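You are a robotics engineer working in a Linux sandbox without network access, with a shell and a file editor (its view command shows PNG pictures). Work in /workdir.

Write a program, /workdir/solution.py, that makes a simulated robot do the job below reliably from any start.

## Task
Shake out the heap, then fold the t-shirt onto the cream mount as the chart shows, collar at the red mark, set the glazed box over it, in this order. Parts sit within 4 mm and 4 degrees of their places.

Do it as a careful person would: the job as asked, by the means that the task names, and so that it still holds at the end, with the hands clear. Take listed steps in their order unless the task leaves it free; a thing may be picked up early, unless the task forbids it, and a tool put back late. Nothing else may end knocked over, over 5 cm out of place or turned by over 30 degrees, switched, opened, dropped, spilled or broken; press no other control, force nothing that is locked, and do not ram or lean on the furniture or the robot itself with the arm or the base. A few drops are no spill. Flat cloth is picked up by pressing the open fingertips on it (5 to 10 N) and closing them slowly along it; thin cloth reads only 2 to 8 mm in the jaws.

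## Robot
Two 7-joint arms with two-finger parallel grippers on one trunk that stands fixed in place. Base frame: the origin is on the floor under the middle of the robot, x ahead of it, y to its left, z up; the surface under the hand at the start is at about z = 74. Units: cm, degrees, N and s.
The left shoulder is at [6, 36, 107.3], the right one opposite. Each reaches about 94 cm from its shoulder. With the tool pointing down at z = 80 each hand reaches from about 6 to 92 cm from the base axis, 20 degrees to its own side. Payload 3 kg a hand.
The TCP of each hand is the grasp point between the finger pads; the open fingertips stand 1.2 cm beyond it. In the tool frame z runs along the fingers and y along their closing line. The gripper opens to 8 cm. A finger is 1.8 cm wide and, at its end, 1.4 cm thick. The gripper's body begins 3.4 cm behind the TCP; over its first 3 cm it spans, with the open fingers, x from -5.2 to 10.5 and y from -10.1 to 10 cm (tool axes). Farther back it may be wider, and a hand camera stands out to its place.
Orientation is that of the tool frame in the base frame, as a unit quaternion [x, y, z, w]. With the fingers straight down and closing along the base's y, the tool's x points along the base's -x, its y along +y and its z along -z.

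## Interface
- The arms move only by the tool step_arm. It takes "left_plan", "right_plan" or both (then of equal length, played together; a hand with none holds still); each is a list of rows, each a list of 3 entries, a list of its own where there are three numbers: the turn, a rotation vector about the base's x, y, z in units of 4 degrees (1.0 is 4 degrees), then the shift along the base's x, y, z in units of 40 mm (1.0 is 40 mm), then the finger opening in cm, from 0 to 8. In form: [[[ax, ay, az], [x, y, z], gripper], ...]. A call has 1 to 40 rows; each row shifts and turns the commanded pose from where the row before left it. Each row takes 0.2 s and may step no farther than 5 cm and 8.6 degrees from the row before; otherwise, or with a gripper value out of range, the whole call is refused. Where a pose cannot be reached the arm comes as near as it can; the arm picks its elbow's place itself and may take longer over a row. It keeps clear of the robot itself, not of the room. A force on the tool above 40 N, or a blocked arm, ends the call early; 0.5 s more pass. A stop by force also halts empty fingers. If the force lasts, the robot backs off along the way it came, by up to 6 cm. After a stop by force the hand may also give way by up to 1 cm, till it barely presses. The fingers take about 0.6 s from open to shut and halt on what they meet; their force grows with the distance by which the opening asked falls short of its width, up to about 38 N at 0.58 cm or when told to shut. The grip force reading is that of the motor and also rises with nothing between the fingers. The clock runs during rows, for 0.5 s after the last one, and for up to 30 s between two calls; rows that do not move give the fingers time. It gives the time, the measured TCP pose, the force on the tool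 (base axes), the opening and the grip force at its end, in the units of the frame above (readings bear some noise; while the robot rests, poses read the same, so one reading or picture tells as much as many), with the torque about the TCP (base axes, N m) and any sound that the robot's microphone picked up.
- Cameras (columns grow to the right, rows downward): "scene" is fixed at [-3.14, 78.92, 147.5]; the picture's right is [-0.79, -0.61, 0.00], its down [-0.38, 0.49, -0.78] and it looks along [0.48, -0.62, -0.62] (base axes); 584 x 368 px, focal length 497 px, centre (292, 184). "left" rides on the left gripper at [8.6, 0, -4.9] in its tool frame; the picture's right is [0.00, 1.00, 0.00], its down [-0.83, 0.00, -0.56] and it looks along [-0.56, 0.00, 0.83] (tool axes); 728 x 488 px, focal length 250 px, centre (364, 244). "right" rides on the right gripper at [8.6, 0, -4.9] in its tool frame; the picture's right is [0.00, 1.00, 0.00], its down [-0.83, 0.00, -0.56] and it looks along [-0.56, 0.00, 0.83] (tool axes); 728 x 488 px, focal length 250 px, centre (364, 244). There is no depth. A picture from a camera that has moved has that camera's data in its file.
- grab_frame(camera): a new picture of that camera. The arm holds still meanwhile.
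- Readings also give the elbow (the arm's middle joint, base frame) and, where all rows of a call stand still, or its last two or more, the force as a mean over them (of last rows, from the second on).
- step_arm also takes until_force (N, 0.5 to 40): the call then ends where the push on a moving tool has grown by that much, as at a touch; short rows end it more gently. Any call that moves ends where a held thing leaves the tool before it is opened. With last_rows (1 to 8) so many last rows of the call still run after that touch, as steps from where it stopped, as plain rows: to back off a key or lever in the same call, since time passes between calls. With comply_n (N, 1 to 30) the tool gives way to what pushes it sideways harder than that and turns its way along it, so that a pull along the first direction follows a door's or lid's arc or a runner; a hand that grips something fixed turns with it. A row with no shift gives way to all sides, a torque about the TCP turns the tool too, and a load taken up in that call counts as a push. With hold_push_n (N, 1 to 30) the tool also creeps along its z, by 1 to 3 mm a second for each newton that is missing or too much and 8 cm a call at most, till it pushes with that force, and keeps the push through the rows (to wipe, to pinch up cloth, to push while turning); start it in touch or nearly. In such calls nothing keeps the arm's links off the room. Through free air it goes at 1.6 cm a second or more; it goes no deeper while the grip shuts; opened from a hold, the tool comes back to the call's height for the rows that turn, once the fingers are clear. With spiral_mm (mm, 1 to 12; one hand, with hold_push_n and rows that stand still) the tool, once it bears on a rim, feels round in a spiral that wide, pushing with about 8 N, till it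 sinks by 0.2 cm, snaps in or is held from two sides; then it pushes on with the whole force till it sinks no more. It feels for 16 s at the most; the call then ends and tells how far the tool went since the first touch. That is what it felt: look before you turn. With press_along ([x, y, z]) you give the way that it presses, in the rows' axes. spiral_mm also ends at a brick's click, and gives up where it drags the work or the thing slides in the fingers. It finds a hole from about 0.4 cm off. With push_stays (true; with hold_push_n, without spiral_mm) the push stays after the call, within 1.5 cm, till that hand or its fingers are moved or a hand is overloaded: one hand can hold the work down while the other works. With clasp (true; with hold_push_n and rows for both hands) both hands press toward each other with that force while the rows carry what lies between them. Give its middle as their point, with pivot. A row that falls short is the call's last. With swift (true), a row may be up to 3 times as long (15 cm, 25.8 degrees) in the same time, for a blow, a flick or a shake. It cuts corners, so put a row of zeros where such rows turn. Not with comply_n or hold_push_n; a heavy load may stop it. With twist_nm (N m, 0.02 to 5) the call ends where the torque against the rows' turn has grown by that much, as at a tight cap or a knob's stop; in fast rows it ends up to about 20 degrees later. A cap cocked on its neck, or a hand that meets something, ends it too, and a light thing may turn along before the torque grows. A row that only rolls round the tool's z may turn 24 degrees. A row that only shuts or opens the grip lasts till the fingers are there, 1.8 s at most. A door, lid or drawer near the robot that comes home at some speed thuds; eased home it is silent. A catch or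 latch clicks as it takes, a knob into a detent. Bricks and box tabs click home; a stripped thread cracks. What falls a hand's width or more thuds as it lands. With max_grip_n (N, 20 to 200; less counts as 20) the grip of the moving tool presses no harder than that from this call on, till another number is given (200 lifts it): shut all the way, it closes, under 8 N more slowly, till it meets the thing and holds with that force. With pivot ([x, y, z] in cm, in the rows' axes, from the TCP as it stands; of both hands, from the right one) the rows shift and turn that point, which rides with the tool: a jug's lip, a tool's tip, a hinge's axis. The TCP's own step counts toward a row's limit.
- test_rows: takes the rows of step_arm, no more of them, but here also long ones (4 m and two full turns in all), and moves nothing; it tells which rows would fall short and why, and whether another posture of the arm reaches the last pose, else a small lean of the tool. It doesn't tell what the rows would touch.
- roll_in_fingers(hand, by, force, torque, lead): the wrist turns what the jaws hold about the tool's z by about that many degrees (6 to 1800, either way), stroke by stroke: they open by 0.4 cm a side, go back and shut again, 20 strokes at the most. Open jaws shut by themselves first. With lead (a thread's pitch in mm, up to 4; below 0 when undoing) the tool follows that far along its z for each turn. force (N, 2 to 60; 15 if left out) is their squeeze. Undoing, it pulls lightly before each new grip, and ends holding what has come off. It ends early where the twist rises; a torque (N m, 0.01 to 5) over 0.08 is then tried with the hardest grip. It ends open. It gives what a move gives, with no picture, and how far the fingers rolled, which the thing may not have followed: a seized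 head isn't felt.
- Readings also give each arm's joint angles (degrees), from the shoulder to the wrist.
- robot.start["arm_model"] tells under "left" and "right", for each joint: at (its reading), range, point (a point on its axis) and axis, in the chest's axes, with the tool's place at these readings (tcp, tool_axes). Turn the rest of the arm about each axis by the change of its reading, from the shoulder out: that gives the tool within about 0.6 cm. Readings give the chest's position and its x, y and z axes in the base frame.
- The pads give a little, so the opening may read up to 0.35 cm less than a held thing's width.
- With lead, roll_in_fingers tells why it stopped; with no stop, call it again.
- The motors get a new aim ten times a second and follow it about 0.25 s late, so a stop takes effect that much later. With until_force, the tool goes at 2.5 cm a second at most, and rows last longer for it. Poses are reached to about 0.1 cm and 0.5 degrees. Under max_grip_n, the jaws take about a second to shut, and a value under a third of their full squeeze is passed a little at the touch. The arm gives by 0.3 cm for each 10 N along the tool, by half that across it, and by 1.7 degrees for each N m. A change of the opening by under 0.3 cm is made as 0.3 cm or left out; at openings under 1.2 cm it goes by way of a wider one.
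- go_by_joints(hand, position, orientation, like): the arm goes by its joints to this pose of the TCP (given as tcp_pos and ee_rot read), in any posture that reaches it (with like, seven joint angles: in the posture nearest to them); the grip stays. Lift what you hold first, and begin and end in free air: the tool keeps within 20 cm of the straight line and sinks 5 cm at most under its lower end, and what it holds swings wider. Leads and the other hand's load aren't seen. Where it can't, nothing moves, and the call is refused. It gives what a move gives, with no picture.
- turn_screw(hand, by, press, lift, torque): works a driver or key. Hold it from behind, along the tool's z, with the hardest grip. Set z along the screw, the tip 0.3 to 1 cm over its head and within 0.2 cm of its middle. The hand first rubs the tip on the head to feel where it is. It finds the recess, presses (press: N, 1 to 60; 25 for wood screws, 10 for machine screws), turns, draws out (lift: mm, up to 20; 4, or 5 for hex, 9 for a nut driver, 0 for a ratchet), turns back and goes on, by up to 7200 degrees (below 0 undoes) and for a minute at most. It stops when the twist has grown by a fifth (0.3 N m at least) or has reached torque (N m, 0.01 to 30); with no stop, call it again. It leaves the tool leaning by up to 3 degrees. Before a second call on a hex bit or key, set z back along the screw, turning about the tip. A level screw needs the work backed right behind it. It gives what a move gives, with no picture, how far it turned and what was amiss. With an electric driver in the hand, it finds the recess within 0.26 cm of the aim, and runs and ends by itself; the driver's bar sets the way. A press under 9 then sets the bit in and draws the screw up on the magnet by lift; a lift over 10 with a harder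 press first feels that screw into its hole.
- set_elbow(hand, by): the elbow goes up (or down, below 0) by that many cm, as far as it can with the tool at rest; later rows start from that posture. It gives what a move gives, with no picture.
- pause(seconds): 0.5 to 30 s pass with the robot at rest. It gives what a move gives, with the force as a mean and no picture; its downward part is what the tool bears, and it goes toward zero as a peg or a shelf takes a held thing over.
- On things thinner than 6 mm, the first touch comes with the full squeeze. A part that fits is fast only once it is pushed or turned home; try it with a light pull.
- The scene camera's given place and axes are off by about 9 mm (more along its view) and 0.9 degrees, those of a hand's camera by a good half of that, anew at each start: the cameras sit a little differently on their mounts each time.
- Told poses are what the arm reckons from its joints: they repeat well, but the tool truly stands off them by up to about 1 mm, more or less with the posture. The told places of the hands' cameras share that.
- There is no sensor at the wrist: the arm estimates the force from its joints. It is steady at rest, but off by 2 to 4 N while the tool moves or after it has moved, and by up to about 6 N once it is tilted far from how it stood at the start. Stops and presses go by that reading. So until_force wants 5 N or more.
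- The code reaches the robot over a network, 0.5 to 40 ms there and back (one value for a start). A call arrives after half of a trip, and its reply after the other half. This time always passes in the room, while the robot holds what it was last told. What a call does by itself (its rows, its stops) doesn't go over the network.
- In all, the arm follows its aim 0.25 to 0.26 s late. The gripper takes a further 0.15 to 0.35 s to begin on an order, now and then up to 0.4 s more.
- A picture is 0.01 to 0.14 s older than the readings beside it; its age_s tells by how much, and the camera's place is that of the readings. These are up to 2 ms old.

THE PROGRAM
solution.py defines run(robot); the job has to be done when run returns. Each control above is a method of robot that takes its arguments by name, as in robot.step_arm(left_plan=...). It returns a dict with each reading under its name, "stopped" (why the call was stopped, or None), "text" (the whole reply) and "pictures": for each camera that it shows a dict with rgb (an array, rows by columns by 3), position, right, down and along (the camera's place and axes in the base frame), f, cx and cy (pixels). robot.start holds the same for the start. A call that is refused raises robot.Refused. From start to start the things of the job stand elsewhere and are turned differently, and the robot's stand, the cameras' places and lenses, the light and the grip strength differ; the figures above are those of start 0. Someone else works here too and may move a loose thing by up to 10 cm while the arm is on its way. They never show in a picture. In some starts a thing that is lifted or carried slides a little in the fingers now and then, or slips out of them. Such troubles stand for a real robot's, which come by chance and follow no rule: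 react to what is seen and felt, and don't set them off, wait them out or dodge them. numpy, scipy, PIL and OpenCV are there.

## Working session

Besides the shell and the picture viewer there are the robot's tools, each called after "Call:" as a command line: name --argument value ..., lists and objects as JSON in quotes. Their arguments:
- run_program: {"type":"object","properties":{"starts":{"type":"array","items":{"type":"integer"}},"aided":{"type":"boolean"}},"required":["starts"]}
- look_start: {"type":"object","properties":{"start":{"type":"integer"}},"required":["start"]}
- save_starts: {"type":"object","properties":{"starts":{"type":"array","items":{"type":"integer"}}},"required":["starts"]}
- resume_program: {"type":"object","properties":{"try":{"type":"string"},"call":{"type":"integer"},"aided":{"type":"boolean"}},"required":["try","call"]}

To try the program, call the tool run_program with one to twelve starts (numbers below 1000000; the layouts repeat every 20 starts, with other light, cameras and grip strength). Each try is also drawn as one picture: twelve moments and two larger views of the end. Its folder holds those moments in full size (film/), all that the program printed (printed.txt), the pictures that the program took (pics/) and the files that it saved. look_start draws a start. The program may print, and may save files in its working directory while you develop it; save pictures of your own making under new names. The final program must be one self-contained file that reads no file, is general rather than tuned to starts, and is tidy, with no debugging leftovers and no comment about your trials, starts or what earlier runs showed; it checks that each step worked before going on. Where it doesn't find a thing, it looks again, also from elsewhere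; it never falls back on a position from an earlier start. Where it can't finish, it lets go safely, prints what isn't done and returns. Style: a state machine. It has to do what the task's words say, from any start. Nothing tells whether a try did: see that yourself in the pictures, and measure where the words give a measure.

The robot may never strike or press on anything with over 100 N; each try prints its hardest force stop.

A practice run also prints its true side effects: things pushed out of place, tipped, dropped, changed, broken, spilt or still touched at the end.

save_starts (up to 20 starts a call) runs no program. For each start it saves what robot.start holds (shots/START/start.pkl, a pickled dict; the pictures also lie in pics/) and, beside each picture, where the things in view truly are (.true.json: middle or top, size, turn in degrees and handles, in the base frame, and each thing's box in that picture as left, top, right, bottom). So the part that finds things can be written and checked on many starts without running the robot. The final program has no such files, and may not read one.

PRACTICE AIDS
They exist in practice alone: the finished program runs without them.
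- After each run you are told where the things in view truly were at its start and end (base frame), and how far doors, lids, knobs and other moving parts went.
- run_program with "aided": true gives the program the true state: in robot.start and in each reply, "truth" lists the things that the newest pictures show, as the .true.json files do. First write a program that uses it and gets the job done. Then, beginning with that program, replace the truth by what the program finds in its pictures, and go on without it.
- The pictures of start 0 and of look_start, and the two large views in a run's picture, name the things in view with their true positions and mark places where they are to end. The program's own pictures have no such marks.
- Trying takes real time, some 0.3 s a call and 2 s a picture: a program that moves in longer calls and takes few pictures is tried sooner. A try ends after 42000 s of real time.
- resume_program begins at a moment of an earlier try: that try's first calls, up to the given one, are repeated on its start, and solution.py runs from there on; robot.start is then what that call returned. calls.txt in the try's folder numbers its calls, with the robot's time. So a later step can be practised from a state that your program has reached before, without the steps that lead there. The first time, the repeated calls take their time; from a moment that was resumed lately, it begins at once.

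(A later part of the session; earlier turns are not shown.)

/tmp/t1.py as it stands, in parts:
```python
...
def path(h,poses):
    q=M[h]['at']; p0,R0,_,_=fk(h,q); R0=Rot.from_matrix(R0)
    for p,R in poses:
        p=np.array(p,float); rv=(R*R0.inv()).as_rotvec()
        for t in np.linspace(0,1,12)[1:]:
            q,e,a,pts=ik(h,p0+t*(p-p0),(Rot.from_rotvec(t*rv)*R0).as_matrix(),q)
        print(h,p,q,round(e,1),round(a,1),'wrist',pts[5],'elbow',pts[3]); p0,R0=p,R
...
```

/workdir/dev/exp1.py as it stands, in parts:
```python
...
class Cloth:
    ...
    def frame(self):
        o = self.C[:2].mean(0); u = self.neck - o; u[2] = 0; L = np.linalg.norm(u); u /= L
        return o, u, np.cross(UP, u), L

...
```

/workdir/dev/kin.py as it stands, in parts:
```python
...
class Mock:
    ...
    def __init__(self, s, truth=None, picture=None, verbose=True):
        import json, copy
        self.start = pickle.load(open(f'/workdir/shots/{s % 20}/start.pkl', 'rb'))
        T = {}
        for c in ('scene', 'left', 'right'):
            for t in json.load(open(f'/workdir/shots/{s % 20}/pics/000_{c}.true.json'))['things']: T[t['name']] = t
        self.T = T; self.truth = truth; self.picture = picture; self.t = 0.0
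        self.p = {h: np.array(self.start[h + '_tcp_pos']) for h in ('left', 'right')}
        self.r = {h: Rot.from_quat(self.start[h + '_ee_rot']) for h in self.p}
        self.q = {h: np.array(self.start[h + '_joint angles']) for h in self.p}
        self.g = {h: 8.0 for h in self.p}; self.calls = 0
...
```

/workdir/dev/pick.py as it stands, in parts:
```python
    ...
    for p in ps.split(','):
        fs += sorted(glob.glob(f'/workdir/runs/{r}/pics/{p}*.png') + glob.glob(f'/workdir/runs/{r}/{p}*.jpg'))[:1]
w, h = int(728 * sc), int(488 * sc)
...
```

View /workdir/pics/t.png

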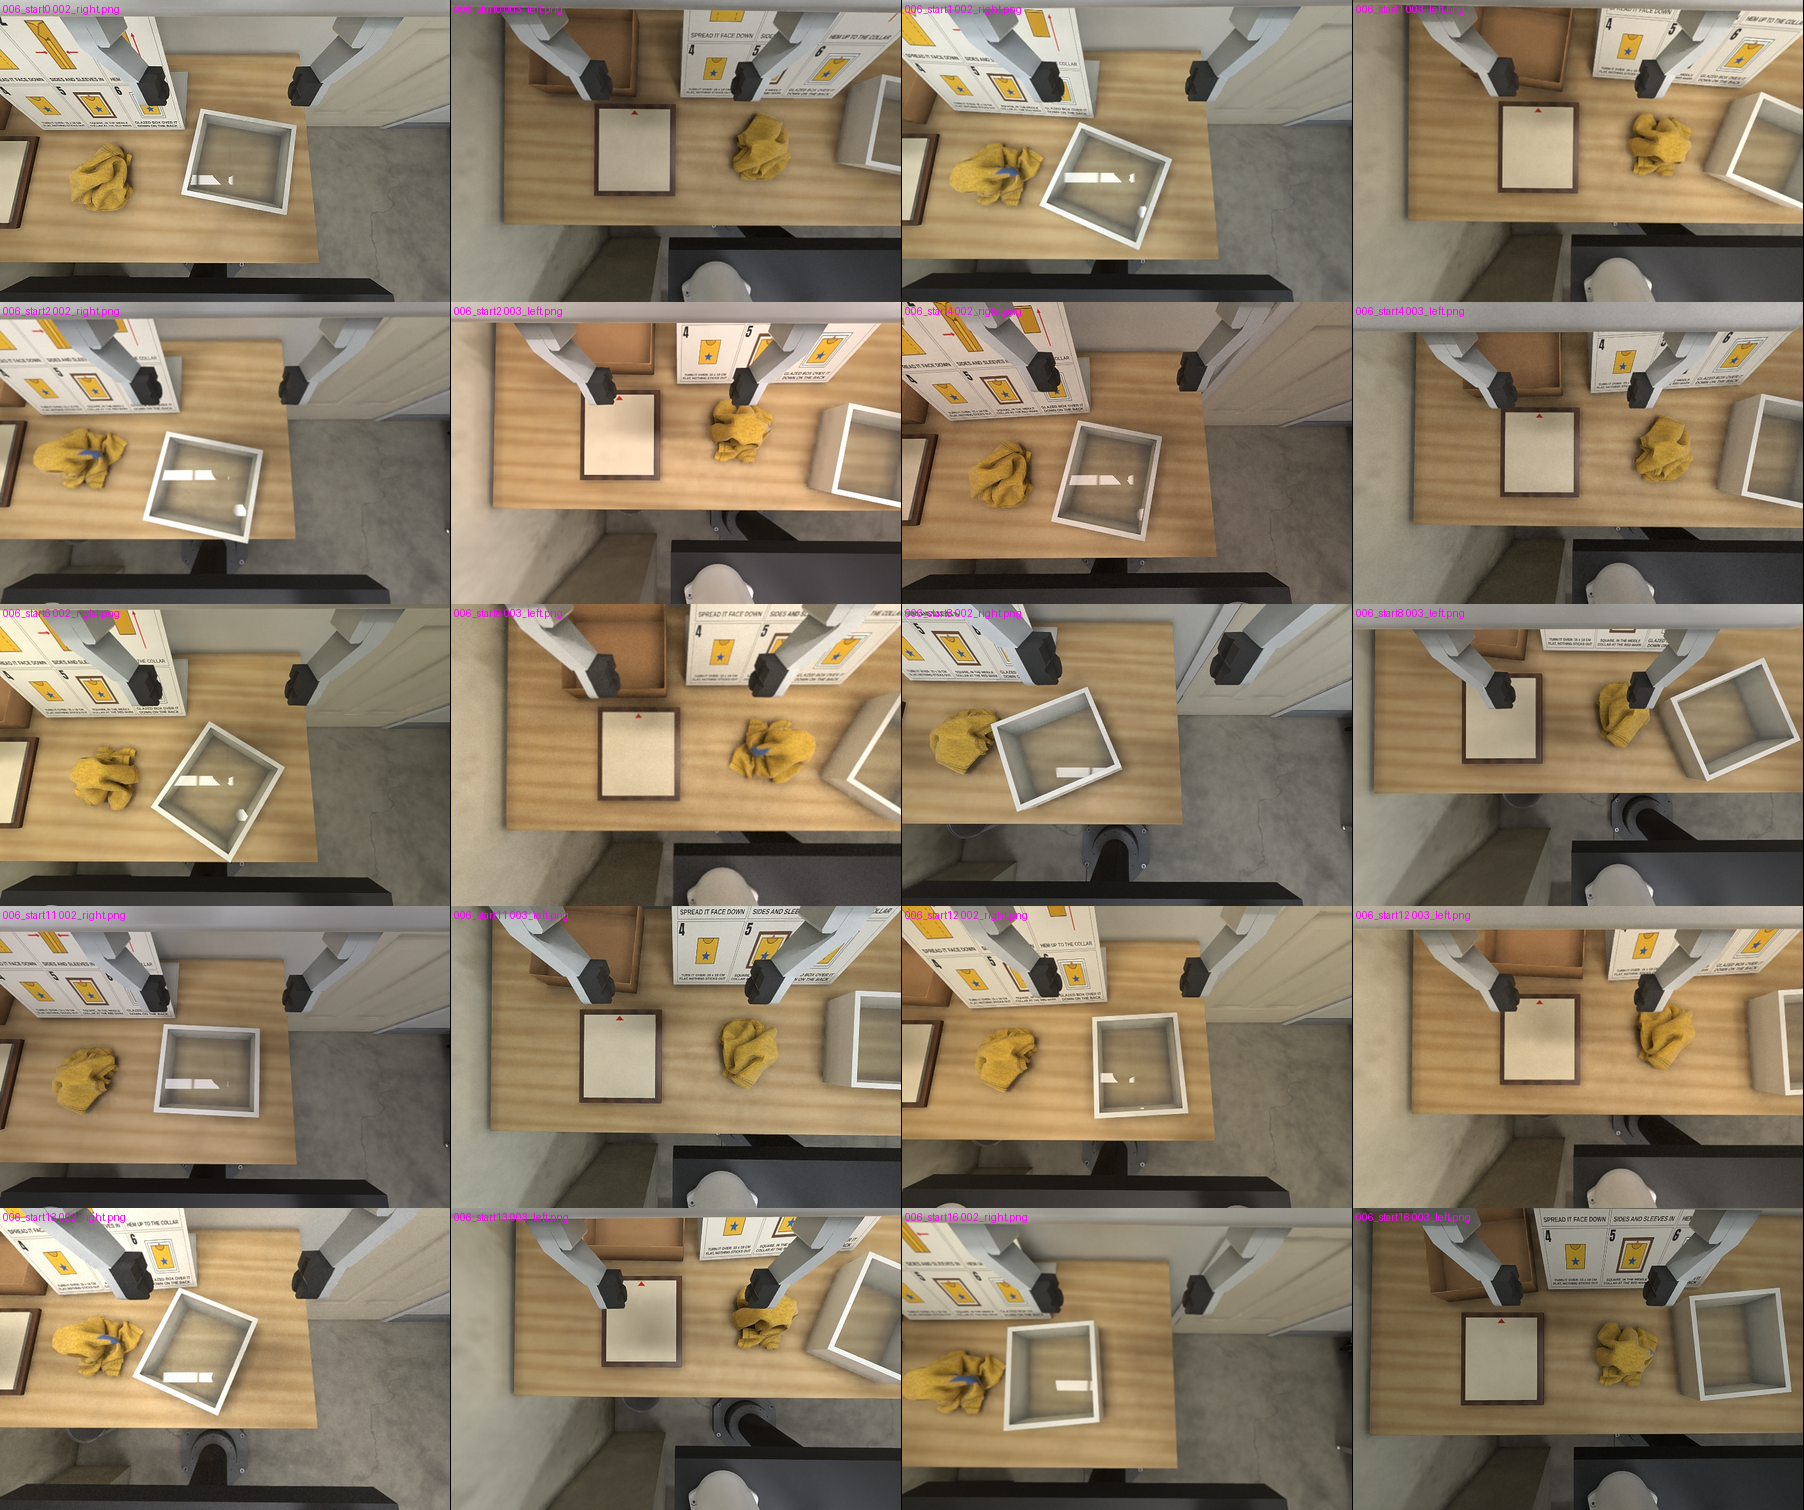

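```bash
mkdir -p /workdir/src; cd /workdir; cat > src/a_base.py <<'EOF'
"""Shake out a t-shirt, fold it onto the mount of a box frame and set the glazed box over it.

Units are cm, degrees, N and s, in the base frame. The shirt is spread on the table with its hem
toward the robot, folded there as the chart shows, and turned over as it is laid on the mount.
"""
import math
from dataclasses import dataclass, replace

import cv2
import numpy as np
from scipy.optimize import least_squares
from scipy.spatial.transform import Rotation as Rot

HANDS = ("left", "right")
SIDE = {"left": 1, "right": -1}
OTHER = {"left": "right", "right": "left"}
UP = np.array([0.0, 0.0, 1.0])

TABLE = 74.0
BACK_TOP = TABLE + 0.9
MOUNT_TOP = TABLE + 1.5
MOUNT_SIZE = (22.0, 19.0)
BOX_SIZE = (24.8, 21.8)
BOX_HEIGHT = 7.0
BOX_WALL = 1.2


class Trouble(Exception):
    """A step did not work."""


# ---------------------------------------------------------------- geometry

def about(axis, angle):
    return Rot.from_rotvec(np.asarray(axis, float) / np.linalg.norm(axis) * angle, degrees=True)


def tool(yaw=0.0, pitch=0.0, roll=0.0):
    """Fingers down, camera toward the robot. Pitch swings the tips to +x, roll to +y; then yaw."""
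    return Rot.from_euler("ZXY", [yaw, roll, -pitch], degrees=True) * Rot.from_quat([0, 1, 0, 0])


def heading(angle):
    return np.array([math.cos(math.radians(angle)), math.sin(math.radians(angle))])


def angle_of(v):
    return math.degrees(math.atan2(v[1], v[0]))


def wrap(angle, period=360.0, near=0.0):
    return (angle - near + period / 2) % period - period / 2 + near


def norm(v):
    return np.linalg.norm(v, axis=-1)


def at(xy, z):
    xy = np.asarray(xy, float)[..., :2]
    return np.concatenate([xy, np.full(xy.shape[:-1] + (1,), z)], axis=-1)


@dataclass
class Rect:
    """A level rectangle whose first side runs along yaw."""
    centre: np.ndarray
    yaw: float
    size: tuple
    z: float

    @property
    def axes(self):
        return np.array([heading(self.yaw), heading(self.yaw + 90)])

    def world(self, local):
        return self.centre + np.asarray(local, float) @ self.axes

    def local(self, points):
        return (np.asarray(points, float)[..., :2] - self.centre) @ self.axes.T

    def border(self, count):
        """Points along the four sides and their outward normals, in the rectangle's own axes."""
        half, along = np.array(self.size) / 2, np.linspace(-0.88, 0.88, count)[:, None]
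        normals = np.array([[1.0, 0], [0, 1], [-1, 0], [0, -1]])
        return np.vstack([(n + along * n[::-1]) * half for n in normals]), np.repeat(normals, count, axis=0)
EOF
grep -n "def tool" -A3 dev/base.py; python3 - <<'EOF'
import sys; sys.path.insert(0,'/workdir/dev'); sys.path.insert(0,'/workdir/src')
import base, a_base as a
print(base.tool(0,34).apply([0,0,1]), a.tool(0,34).apply([0,0,1]), base.tool(0,34).apply([-0.56,0,0.83]), a.tool(0,34).apply([-0.56,0,0.83]), a.tool(0,0,20).apply([0,0,1]))
import pickle,numpy as np
from scipy.spatial.transform import Rotation as Rot
for s in range(20):
    S=pickle.load(open(f'/workdir/shots/{s}/start.pkl','rb'))
    o=[]
    for h in ('left','right'):
        R=Rot.from_quat(S[h+'_ee_rot']).inv(); p=S['pictures'][h]
        o+=[R.apply(p['position']-S[h+'_tcp_pos']).round(1),R.apply(p['along']).round(2),p['f'],p['rgb'].shape[:2]]
    print(s,*o, S['left_tcp_pos'],S['right_tcp_pos'])
EOF
```

```text
15:def tool(yaw=0.0, pitch=0.0, roll=0.0):
16-    """Fingers down; pitch > 0 swings the tips toward the camera's side, roll > 0 toward +y; then yaw."""
17-    return Rot.from_euler("ZXY", [yaw, roll, pitch], degrees=True) * DOWN
18-
[-0.5591929   0.         -0.82903757] [ 0.5591929   0.         -0.82903757] [ 1.30930750e-04  0.00000000e+00 -1.00124921e+00] [ 0.92839115  0.         -0.37495316] [ 0.          0.34202014 -0.93969262]
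0 [ 8.6 -0.  -5. ] [-0.56  0.    0.83] 250.2 (488, 728) [ 8.6 -0.1 -5. ] [-0.56  0.    0.83] 250.2 (488, 728) [39.96, 52.72, 107.44] [54.46, 1.93, 102.52]
1 [ 8.6  0.  -4.9] [-0.56  0.    0.83] 250.2 (488, 728) [ 8.6 -0.1 -5. ] [-0.56  0.    0.83] 250.2 (488, 728) [33.88, 43.17, 106.59] [48.48, 2.33, 108.99]
2 [ 8.6  0.  -5. ] [-0.56  0.    0.83] 250.2 (488, 728) [ 8.5  0.  -5. ] [-0.56 -0.    0.83] 250.2 (488, 728) [43.46, 49.24, 101.62] [53.99, 1.44, 104.26]
3 [ 8.6 -0.  -5. ] [-0.56 -0.    0.83] 250.2 (488, 728) [ 8.6  0.1 -5. ] [-0.56  0.    0.83] 250.2 (488, 728) [38.53, 50.35, 103.46] [48.09, 6.57, 101.94]
4 [ 8.6  0.  -5. ] [-0.56  0.    0.83] 250.2 (488, 728) [ 8.7 -0.  -5. ] [-0.56 -0.    0.83] 250.2 (488, 728) [39.95, 44.17, 104.12] [40.72, 5.23, 106.31]
5 [ 8.6  0.  -4.9] [-0.56 -0.    0.83] 250.2 (488, 728) [ 8.6 -0.  -5. ] [-0.56 -0.    0.83] 250.2 (488, 728) [36.79, 56.19, 101.83] [48.4, 4.15, 103.3]
6 [ 8.6 -0.  -4.9] [-0.56 -0.    0.83] 250.2 (488, 728) [ 8.7  0.1 -5. ] [-0.56 -0.    0.83] 250.2 (488, 728) [35.43, 46.18, 102.23] [40.59, 6.27, 109.02]
7 [ 8.7 -0.  -4.9] [-0.56  0.    0.83] 250.2 (488, 728) [ 8.5  0.1 -5. ] [-0.56  0.    0.83] 250.2 (488, 728) [42.2, 52.31, 103.97] [55.55, 0.98, 108.9]
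8 [ 8.6 -0.  -4.9] [-0.56 -0.    0.83] 250.2 (488, 728) [ 8.6  0.  -5. ] [-0.56  0.    0.83] 250.2 (488, 728) [36.2, 49.34, 107.96] [60.15, 4.45, 100.38]
9 [ 8.6 -0.  -4.9] [-0.56  0.    0.83] 250.2 (488, 728) [ 8.7 -0.  -5. ] [-0.56  0.    0.83] 250.2 (488, 728) [45.51, 47.68, 103.36] [40.68, 5.27, 105.32]
10 [ 8.6 -0.  -4.9] [-0.56 -0.    0.83] 250.2 (488, 728) [ 8.6  0.1 -5. ] [-0.56 -0.    0.83] 250.2 (488, 728) [36.25, 38.61, 101.66] [48.38, 2.95, 108.7]
11 [ 8.6 -0.  -5. ] [-0.56 -0.    0.83] 250.2 (488, 728) [ 8.6  0.  -5. ] [-0.56 -0.    0.83] 250.2 (488, 728) [39.84, 50.5, 109.45] [55.04, 3.63, 100.48]
12 [ 8.6 -0.  -4.9] [-0.56  0.    0.83] 250.2 (488, 728) [ 8.6  0.  -5. ] [-0.56  0.    0.83] 250.2 (488, 728) [40.05, 44.95, 100.3] [48.21, 5.37, 102.04]
13 [ 8.6  0.  -4.9] [-0.56  0.    0.83] 250.2 (488, 728) [ 8.6 -0.  -5. ] [-0.56 -0.    0.83] 250.2 (488, 728) [38.86, 54.84, 103.9] [48.31, 4.38, 103.49]
14 [ 8.6  0.  -5. ] [-0.56  0.    0.83] 250.2 (488, 728) [ 8.6 -0.1 -5. ] [-0.56  0.    0.83] 250.2 (488, 728) [37.2, 45.52, 110.14] [48.34, 3.6, 103.49]
15 [ 8.6  0.  -4.9] [-0.56 -0.    0.83] 250.2 (488, 728) [ 8.5  0.  -5. ] [-0.56 -0.    0.83] 250.2 (488, 728) [39.17, 42.61, 103.1] [48.33, 3.67, 107.01]
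16 [ 8.6 -0.  -4.9] [-0.56 -0.    0.83] 250.2 (488, 728) [ 8.6  0.  -5. ] [-0.56  0.    0.83] 250.2 (488, 728) [30.5, 41.89, 111.24] [58.32, 1.22, 102.29]
17 [ 8.6  0.  -4.9] [-0.56 -0.    0.83] 250.2 (488, 728) [ 8.5  0.1 -5.1] [-0.56 -0.    0.83] 250.2 (488, 728) [38.36, 43.39, 110.23] [47.84, 7.99, 101.38]
18 [ 8.6  0.  -5. ] [-0.56  0.    0.83] 250.2 (488, 728) [ 8.6  0.1 -5. ] [-0.56 -0.    0.83] 250.2 (488, 728) [31.92, 40.27, 110.85] [48.34, 3.97, 101.07]
19 [ 8.6 -0.  -5. ] [-0.56  0.    0.83] 250.2 (488, 728) [ 8.6 -0.  -5. ] [-0.56 -0.    0.83] 250.2 (488, 728) [44.31, 50.69, 105.39] [48.21, 5.75, 102.75]
```

```bash
cd /workdir; python3 - <<'EOF'
p='src/a_base.py'; s=open(p).read()
s=s.replace('''"""Fingers down, camera toward the robot. Pitch swings the tips to +x, roll to +y; then yaw."""
    return Rot.from_euler("ZXY", [yaw, roll, -pitch], degrees=True)''','''"""Fingers down, camera toward the robot. Pitch swings the tips to -x, roll to +y; then yaw."""
    return Rot.from_euler("ZXY", [yaw, roll, pitch], degrees=True)''')
open(p,'w').write(s)
EOF
cat > src/b_see.py <<'EOF'


# ---------------------------------------------------------------- pictures

class View:
    """A hand camera's picture. Its fix is the camera's offset and turn from where it is told to be."""

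    def __init__(self, picture, fix):
        self.picture = picture
        self.rgb = cv2.GaussianBlur(picture["rgb"].astype(np.float32), (0, 0), 0.8) + 4.0
        self.f, self.middle = picture["f"], np.array([picture["cx"], picture["cy"]]) - 0.5
        self.correct(fix)

    def correct(self, fix):
        told = np.array([self.picture[k] for k in ("right", "down", "along")]).T
        self.position = self.picture["position"] + told @ fix[:3]
        self.axes = told @ Rot.from_rotvec(fix[3:], degrees=True).as_matrix()

    def project(self, points):
        local = (points - self.position) @ self.axes
        return self.f * local[..., :2] / np.maximum(local[..., 2:], 1e-3) + self.middle

    def ground(self, pixels, z):
        rays = at((pixels - self.middle) / self.f, 1.0) @ self.axes.T
        return (self.position + rays * ((z - self.position[2]) / rays[..., 2])[..., None])[..., :2]

    def sample(self, points):
        """Colours seen at a 2-d array of points, and whether each is in the picture."""
        pixels = self.project(points).astype(np.float32)
        inside = ((pixels > 1) & (pixels < np.array(self.rgb.shape[1::-1]) - 2)).all(axis=-1)
        return cv2.remap(self.rgb, pixels, None, cv2.INTER_LINEAR, borderMode=cv2.BORDER_REPLICATE), inside


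class Grid:
    """A map of the table seen from above: rows run along x, columns along y."""

    def __init__(self, cell):
        self.cell, self.origin = cell, np.array([5.0, -45.0])
        self.points = self.world(np.moveaxis(np.indices((int(95 / cell), int(155 / cell))), 0, -1))

    def world(self, cells):
        return self.origin + self.cell * np.asarray(cells, float)

    def outline(self, mask):
        contour = max(cv2.findContours(mask.astype(np.uint8), cv2.RETR_EXTERNAL, cv2.CHAIN_APPROX_NONE)[0], key=len)
        return self.world(contour[:, 0, ::-1])


COARSE, FINE = Grid(0.5), Grid(0.2)


def search_rect(view, size, z, bands):
    """The level rectangle that best matches bands of (from, to, weight), measured outward from its edge."""
    colours, inside = view.sample(at(COARSE.points, z))
    blue = np.log(colours[..., 2])
    blue = np.where(inside, blue, np.median(blue[inside])).astype(np.float32)
    reach = int((norm(np.array(size)) / 2 + 4) / COARSE.cell)
    offsets = (np.moveaxis(np.indices((2 * reach + 1,) * 2), 0, -1) - reach) * COARSE.cell
    best_score, best = -np.inf, None
    for yaw in range(-90, 90, 4):
        rect = Rect(np.zeros(2), yaw, size, z)
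        outward = np.abs(rect.local(offsets)) - np.array(size) / 2
        halves = []
        for axis in (0, 1):
            masks = [(outward[..., axis] >= a) & (outward[..., axis] < b) & (outward[..., 1 - axis] < 0) for a, b, _ in bands]
            kernel = sum(weight * mask / mask.sum() for mask, (_, _, weight) in zip(masks, bands))
            halves.append(cv2.filter2D(blue, -1, kernel.astype(np.float32)))
        score = np.minimum(*halves) + 0.3 * np.maximum(*halves)
        cell = np.unravel_index(score.argmax(), score.shape)
        if score[cell] > best_score:
            best_score, best = score[cell], replace(rect, centre=COARSE.world(cell))
    return best


def edge_points(view, rect, reach, count=24):
    """Where bright turns dark across the rectangle's border: pixels, with the outward normal of their side."""
    spots, normals = rect.border(count)
    steps = np.arange(-reach - 0.25, reach + 0.25, 0.03)
    colours, inside = view.sample(at(rect.world(spots[:, None] + steps[:, None] * normals[:, None]), rect.z))
    blue = colours[..., 2]
    fall = blue[:, :-12] - blue[:, 12:]
    peak, rows = fall.argmax(axis=1), np.arange(len(spots))
    near = np.abs(np.arange(fall.shape[1]) - peak[:, None]) < 12
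    weights = np.maximum(fall - 0.6 * fall[rows, peak][:, None], 1e-6) * near
    offsets = (weights * steps[6:-6]).sum(axis=1) / weights.sum(axis=1)
    good = inside.all(axis=1) & (fall[rows, peak] > 0.1 * blue[rows, peak])
    return view.project(at(rect.world(spots + offsets[:, None] * normals), rect.z))[good], normals[good]


def edge_errors(view, rect, pixels, normals):
    local = rect.local(view.ground(pixels, rect.z))
    return (local * normals).sum(axis=1) - np.abs(normals) @ np.array(rect.size) / 2


def fit_rect(view, rect):
    """The rectangle moved onto its edges in the picture; None where too little of them shows."""
    for reach in (1.2, 0.6, 0.4):
        pixels, normals = edge_points(view, rect, reach)
        if len(pixels) < 30:
            return None

        def errors(p):
            return edge_errors(view, replace(rect, centre=p[:2], yaw=p[2]), pixels, normals) - p[3]

        fit = least_squares(errors, [*rect.centre, rect.yaw, 0.0], loss="cauchy", f_scale=0.12)
        rect = replace(rect, centre=fit.x[:2], yaw=fit.x[2])
    close = normals[np.abs(fit.fun) < 0.25]
    sides = sorted((close @ n > 0.5).sum() for n in ([1, 0], [0, 1], [-1, 0], [0, -1]))
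    return rect if len(close) >= 52 and sides[1] >= 8 and abs(fit.x[3]) < 0.7 else None


def find_mount(view):
    return fit_rect(view, search_rect(view, MOUNT_SIZE, MOUNT_TOP, [(-2, 0, 0.5), (0, 1.5, -1), (2.2, 3.5, 0.5)]))


def find_box(view, foot=TABLE):
    return fit_rect(view, search_rect(view, BOX_SIZE, foot + BOX_HEIGHT, [(-2.6, -1.6, -0.5), (-1.2, 0, 1), (0.4, 1.5, -0.5)]))


def fit_camera(views, rects):
    """The camera's fix, and the rectangle, that make several views of it agree; None if they don't."""
    edges = [edge_points(view, rect, 0.4) for view, rect in zip(views, rects)]

    def errors(p):
        rect, parts = replace(rects[0], centre=p[6:8], yaw=p[8]), [0.1 * p[:6], p[9:]]
        for view, edge in zip(views, edges):
            view.correct(p[:6])
            parts.append(edge_errors(view, rect, *edge) - p[9] * (view.position[2] - rect.z) / 30)
        return np.concatenate(parts)

    guess = [*np.zeros(6), *np.mean([rect.centre for rect in rects], axis=0), rects[0].yaw, 0.0]
    fit = least_squares(errors, least_squares(errors, guess, loss="soft_l1", f_scale=0.2).x, loss="cauchy", f_scale=0.05)
    if np.median(np.abs(fit.fun)) > 0.07 or np.abs(fit.x[:6]).max() > 2.5:
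        return None
    return fit.x[:6], replace(rects[0], centre=fit.x[6:8], yaw=fit.x[8])
EOF
cat > dev/off.py <<'EOF'
"""offline helpers"""
import sys, json, glob, os, time
import numpy as np, cv2
from PIL import Image
def core():
    ns = {'__name__': 'core'}
    import types
    m = types.ModuleType('core'); sys.modules['core'] = m
    exec(compile(''.join(open(f).read() for f in sorted(glob.glob('/workdir/src/*.py'))), 'core', 'exec'), m.__dict__)
    return m
def pic(path):
    if not path.startswith('/'): path = '/workdir/runs/' + path
    d = json.load(open(path.replace('.png', '') + '.json'))
    d = {k: np.array(v) if isinstance(v, list) else v for k, v in d.items()}
    d['rgb'] = np.array(Image.open(path.replace('.png', '') + '.png').convert('RGB'))
    return d
def truth(s):
    T = {}
    for c in ('scene', 'left', 'right'):
        for t in json.load(open(f'/workdir/shots/{s % 20}/pics/000_{c}.true.json'))['things']: T[t['name']] = t
    return T
def montage(ims, cols, out='/workdir/pics/t.png'):
    h = max(i.shape[0] for i in ims); w = max(i.shape[1] for i in ims)
    W = np.zeros((h * ((len(ims) + cols - 1) // cols), w * cols, 3), np.uint8)
    for k, i in enumerate(ims):
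        W[(k // cols) * h:(k // cols) * h + i.shape[0], (k % cols) * w:(k % cols) * w + i.shape[1]] = i
    Image.fromarray(W).save(out)
EOF
cat > /tmp/t.py <<'EOF'
import sys; sys.path.insert(0,'/workdir/dev')
from off import *
C=core()
for s in (0,1,2,4,6,8,9,11,12,13,16,23):
    T=truth(s); t0=time.process_time()
    m=C.find_mount(C.View(pic(f'006_start{s}/pics/003_left'),np.zeros(6)))
    t1=time.process_time()-t0
    b=C.find_box(C.View(pic(f'006_start{s}/pics/002_right'),np.zeros(6)))
    tb=T['glazed box']
    print(s, round(t1,2), m and (m.centre.round(2),round(m.yaw,1)), b and ((b.centre-tb['centre'][:2]).round(2),round(C.wrap(b.yaw-tb['yaw']-90,180),1)))
EOF
python3 /tmp/t.py
```

```text
0 0.22 (array([44.07, 59.22]), np.float64(-0.3)) (array([-0.88, -0.16]), np.float64(0.3))
1 0.21 (array([44.61, 58.77]), np.float64(-0.5)) (array([-0.08, -0.11]), np.float64(-0.1))
2 0.21 (array([48.9 , 63.28]), np.float64(-0.4)) (array([ 0.26, -0.14]), np.float64(0.3))
4 0.21 (array([44.01, 58.58]), np.float64(-0.2)) (array([0.51, 0.8 ]), np.float64(0.7))
6 0.21 (array([44.3 , 57.89]), np.float64(0.2)) (array([ 0.17, -0.14]), np.float64(-0.5))
8 0.21 (array([53.7 , 68.79]), np.float64(-0.1)) (array([0.47, 0.39]), np.float64(0.3))
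9 0.21 (array([49.02, 63.81]), np.float64(0.5)) (array([-0.59,  0.48]), np.float64(0.8))
11 0.22 (array([44.01, 63.03]), np.float64(-0.3)) (array([-0.04, -0.18]), np.float64(-0.6))
12 0.21 (array([48.6 , 58.34]), np.float64(-0.2)) (array([0.62, 0.34]), np.float64(0.1))
13 0.21 (array([54.18, 57.35]), np.float64(-0.0)) (array([0.14, 0.17]), np.float64(-0.3))
16 0.21 (array([43.73, 68.44]), np.float64(-0.1)) (array([-0.13,  0.22]), np.float64(-0.2))
23 0.21 (array([43.51, 58.75]), np.float64(-0.1)) (array([-0.29, -0.42]), np.float64(0.0))
```

```bash
cd /workdir; cat > /tmp/t.py <<'EOF'
import sys; sys.path.insert(0,'/workdir/dev')
from off import *
C=core()
ims=[]
for n in ['0/pics/050_right','1/pics/050_left','2/pics/054_right','2/pics/069_left','4/pics/054_left','4/pics/069_left','6/pics/068_left','8/pics/051_right','11/pics/055_right','13/pics/087_left','13/pics/054_right','9/pics/054_left','16/pics/003_left','0/pics/003_left','11/pics/002_right']:
    v=C.View(pic('006_start'+n),np.zeros(6))
    col,ins=v.sample(C.at(C.FINE.points,74.4))
    col=col[50:360,80:480]
    r,g,b=[col[...,i] for i in range(3)]
    y=np.log(g/b); w=np.log(r/g)
    warm=(y>0.15)&(w>0.03)
    h=np.histogram(y[warm],bins=np.arange(0.1,1.5,0.07))[0]
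    print(n, np.round(np.median(y[warm]),2), np.round(np.median(w[warm]),2), np.round(np.median(w[y>0.75]),2),(h/100).astype(int))
    f=y-1.0*w
    ref=np.median(f[warm])
    a=cv2.applyColorMap(np.clip((f-ref+0.2)*255,0,255).astype(np.uint8),cv2.COLORMAP_TURBO)[...,::-1]
    ims.append(a[::-1,::-1])
montage(ims,5)
EOF
python3 /tmp/t.py
```

```text
0/pics/050_right 0.34 0.17 0.21 [ 15  75 125 337  22   3   4   4   8  29  56   2   3   6   3   0   0   0
   0]
1/pics/050_left 0.37 0.19 0.24 [ 20  40  32 395 202   5   4   4   4   7  21  71   7   3   8   0   0   0
   0]
2/pics/054_right 0.33 0.18 0.22 [ 27  94 120 299   9   4   4   5  10  31 105   7   1   1   0   0   0   0
   0]
2/pics/069_left 0.35 0.24 0.29 [  8  24  52 428  34   3   3   3   5   9  53  87   3   3   8   0   0   0
   0]
4/pics/054_left 0.34 0.2 0.24 [ 40  68  79 380  19   4   5   5   9  22  77  27   3   3   7   0   0   0
   0]
4/pics/069_left 0.34 0.2 0.25 [ 16  37  79 449  16   4   4   4   5  11  81  60   5   7   8   0   0   0
   0]
6/pics/068_left 0.39 0.22 0.27 [ 41  62  27 264 286   7   5   5   5  11  37 117  34   4   5   0   0   0
   0]
8/pics/051_right 0.32 0.17 0.21 [  7  72 181 281   4   2   3   5  11  35  73   5   0   0   0   0   0   0
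   0]
11/pics/055_right 0.31 0.19 0.23 [  9  62 266 185   4   3   3   3   9  48  64   3   1   2   0   0   0   0
   0]
13/pics/087_left 0.34 0.17 0.21 [ 11  49 117 390   8   4   3   4   5  17 110  60   0   0   0   0   0   0
   0]
13/pics/054_right 0.33 0.18 0.22 [ 24 144  74 404  28   6   4   5   8  21  71   5   0   0   0   0   0   0
   0]
9/pics/054_left 0.39 0.19 0.25 [103 167  26 100 456  17   3   3   3   7  13  51  56   4   2   3   0   0
   0]
16/pics/003_left 0.34 0.15 0.22 [ 13  67 144 523  34   2   3   3   6  10  15  16   3   2   6   1   0   0
   0]
0/pics/003_left 0.3 0.16 0.23 [ 24 110 278 253  11   2   2   4   7   9  20  11   2   3   3   0   0   0
   0]
11/pics/002_right 0.3 0.18 0.24 [ 18  88 363 256   4   2   4   4   8  17  23   2   2   3   0   0   0   0
   0]
```

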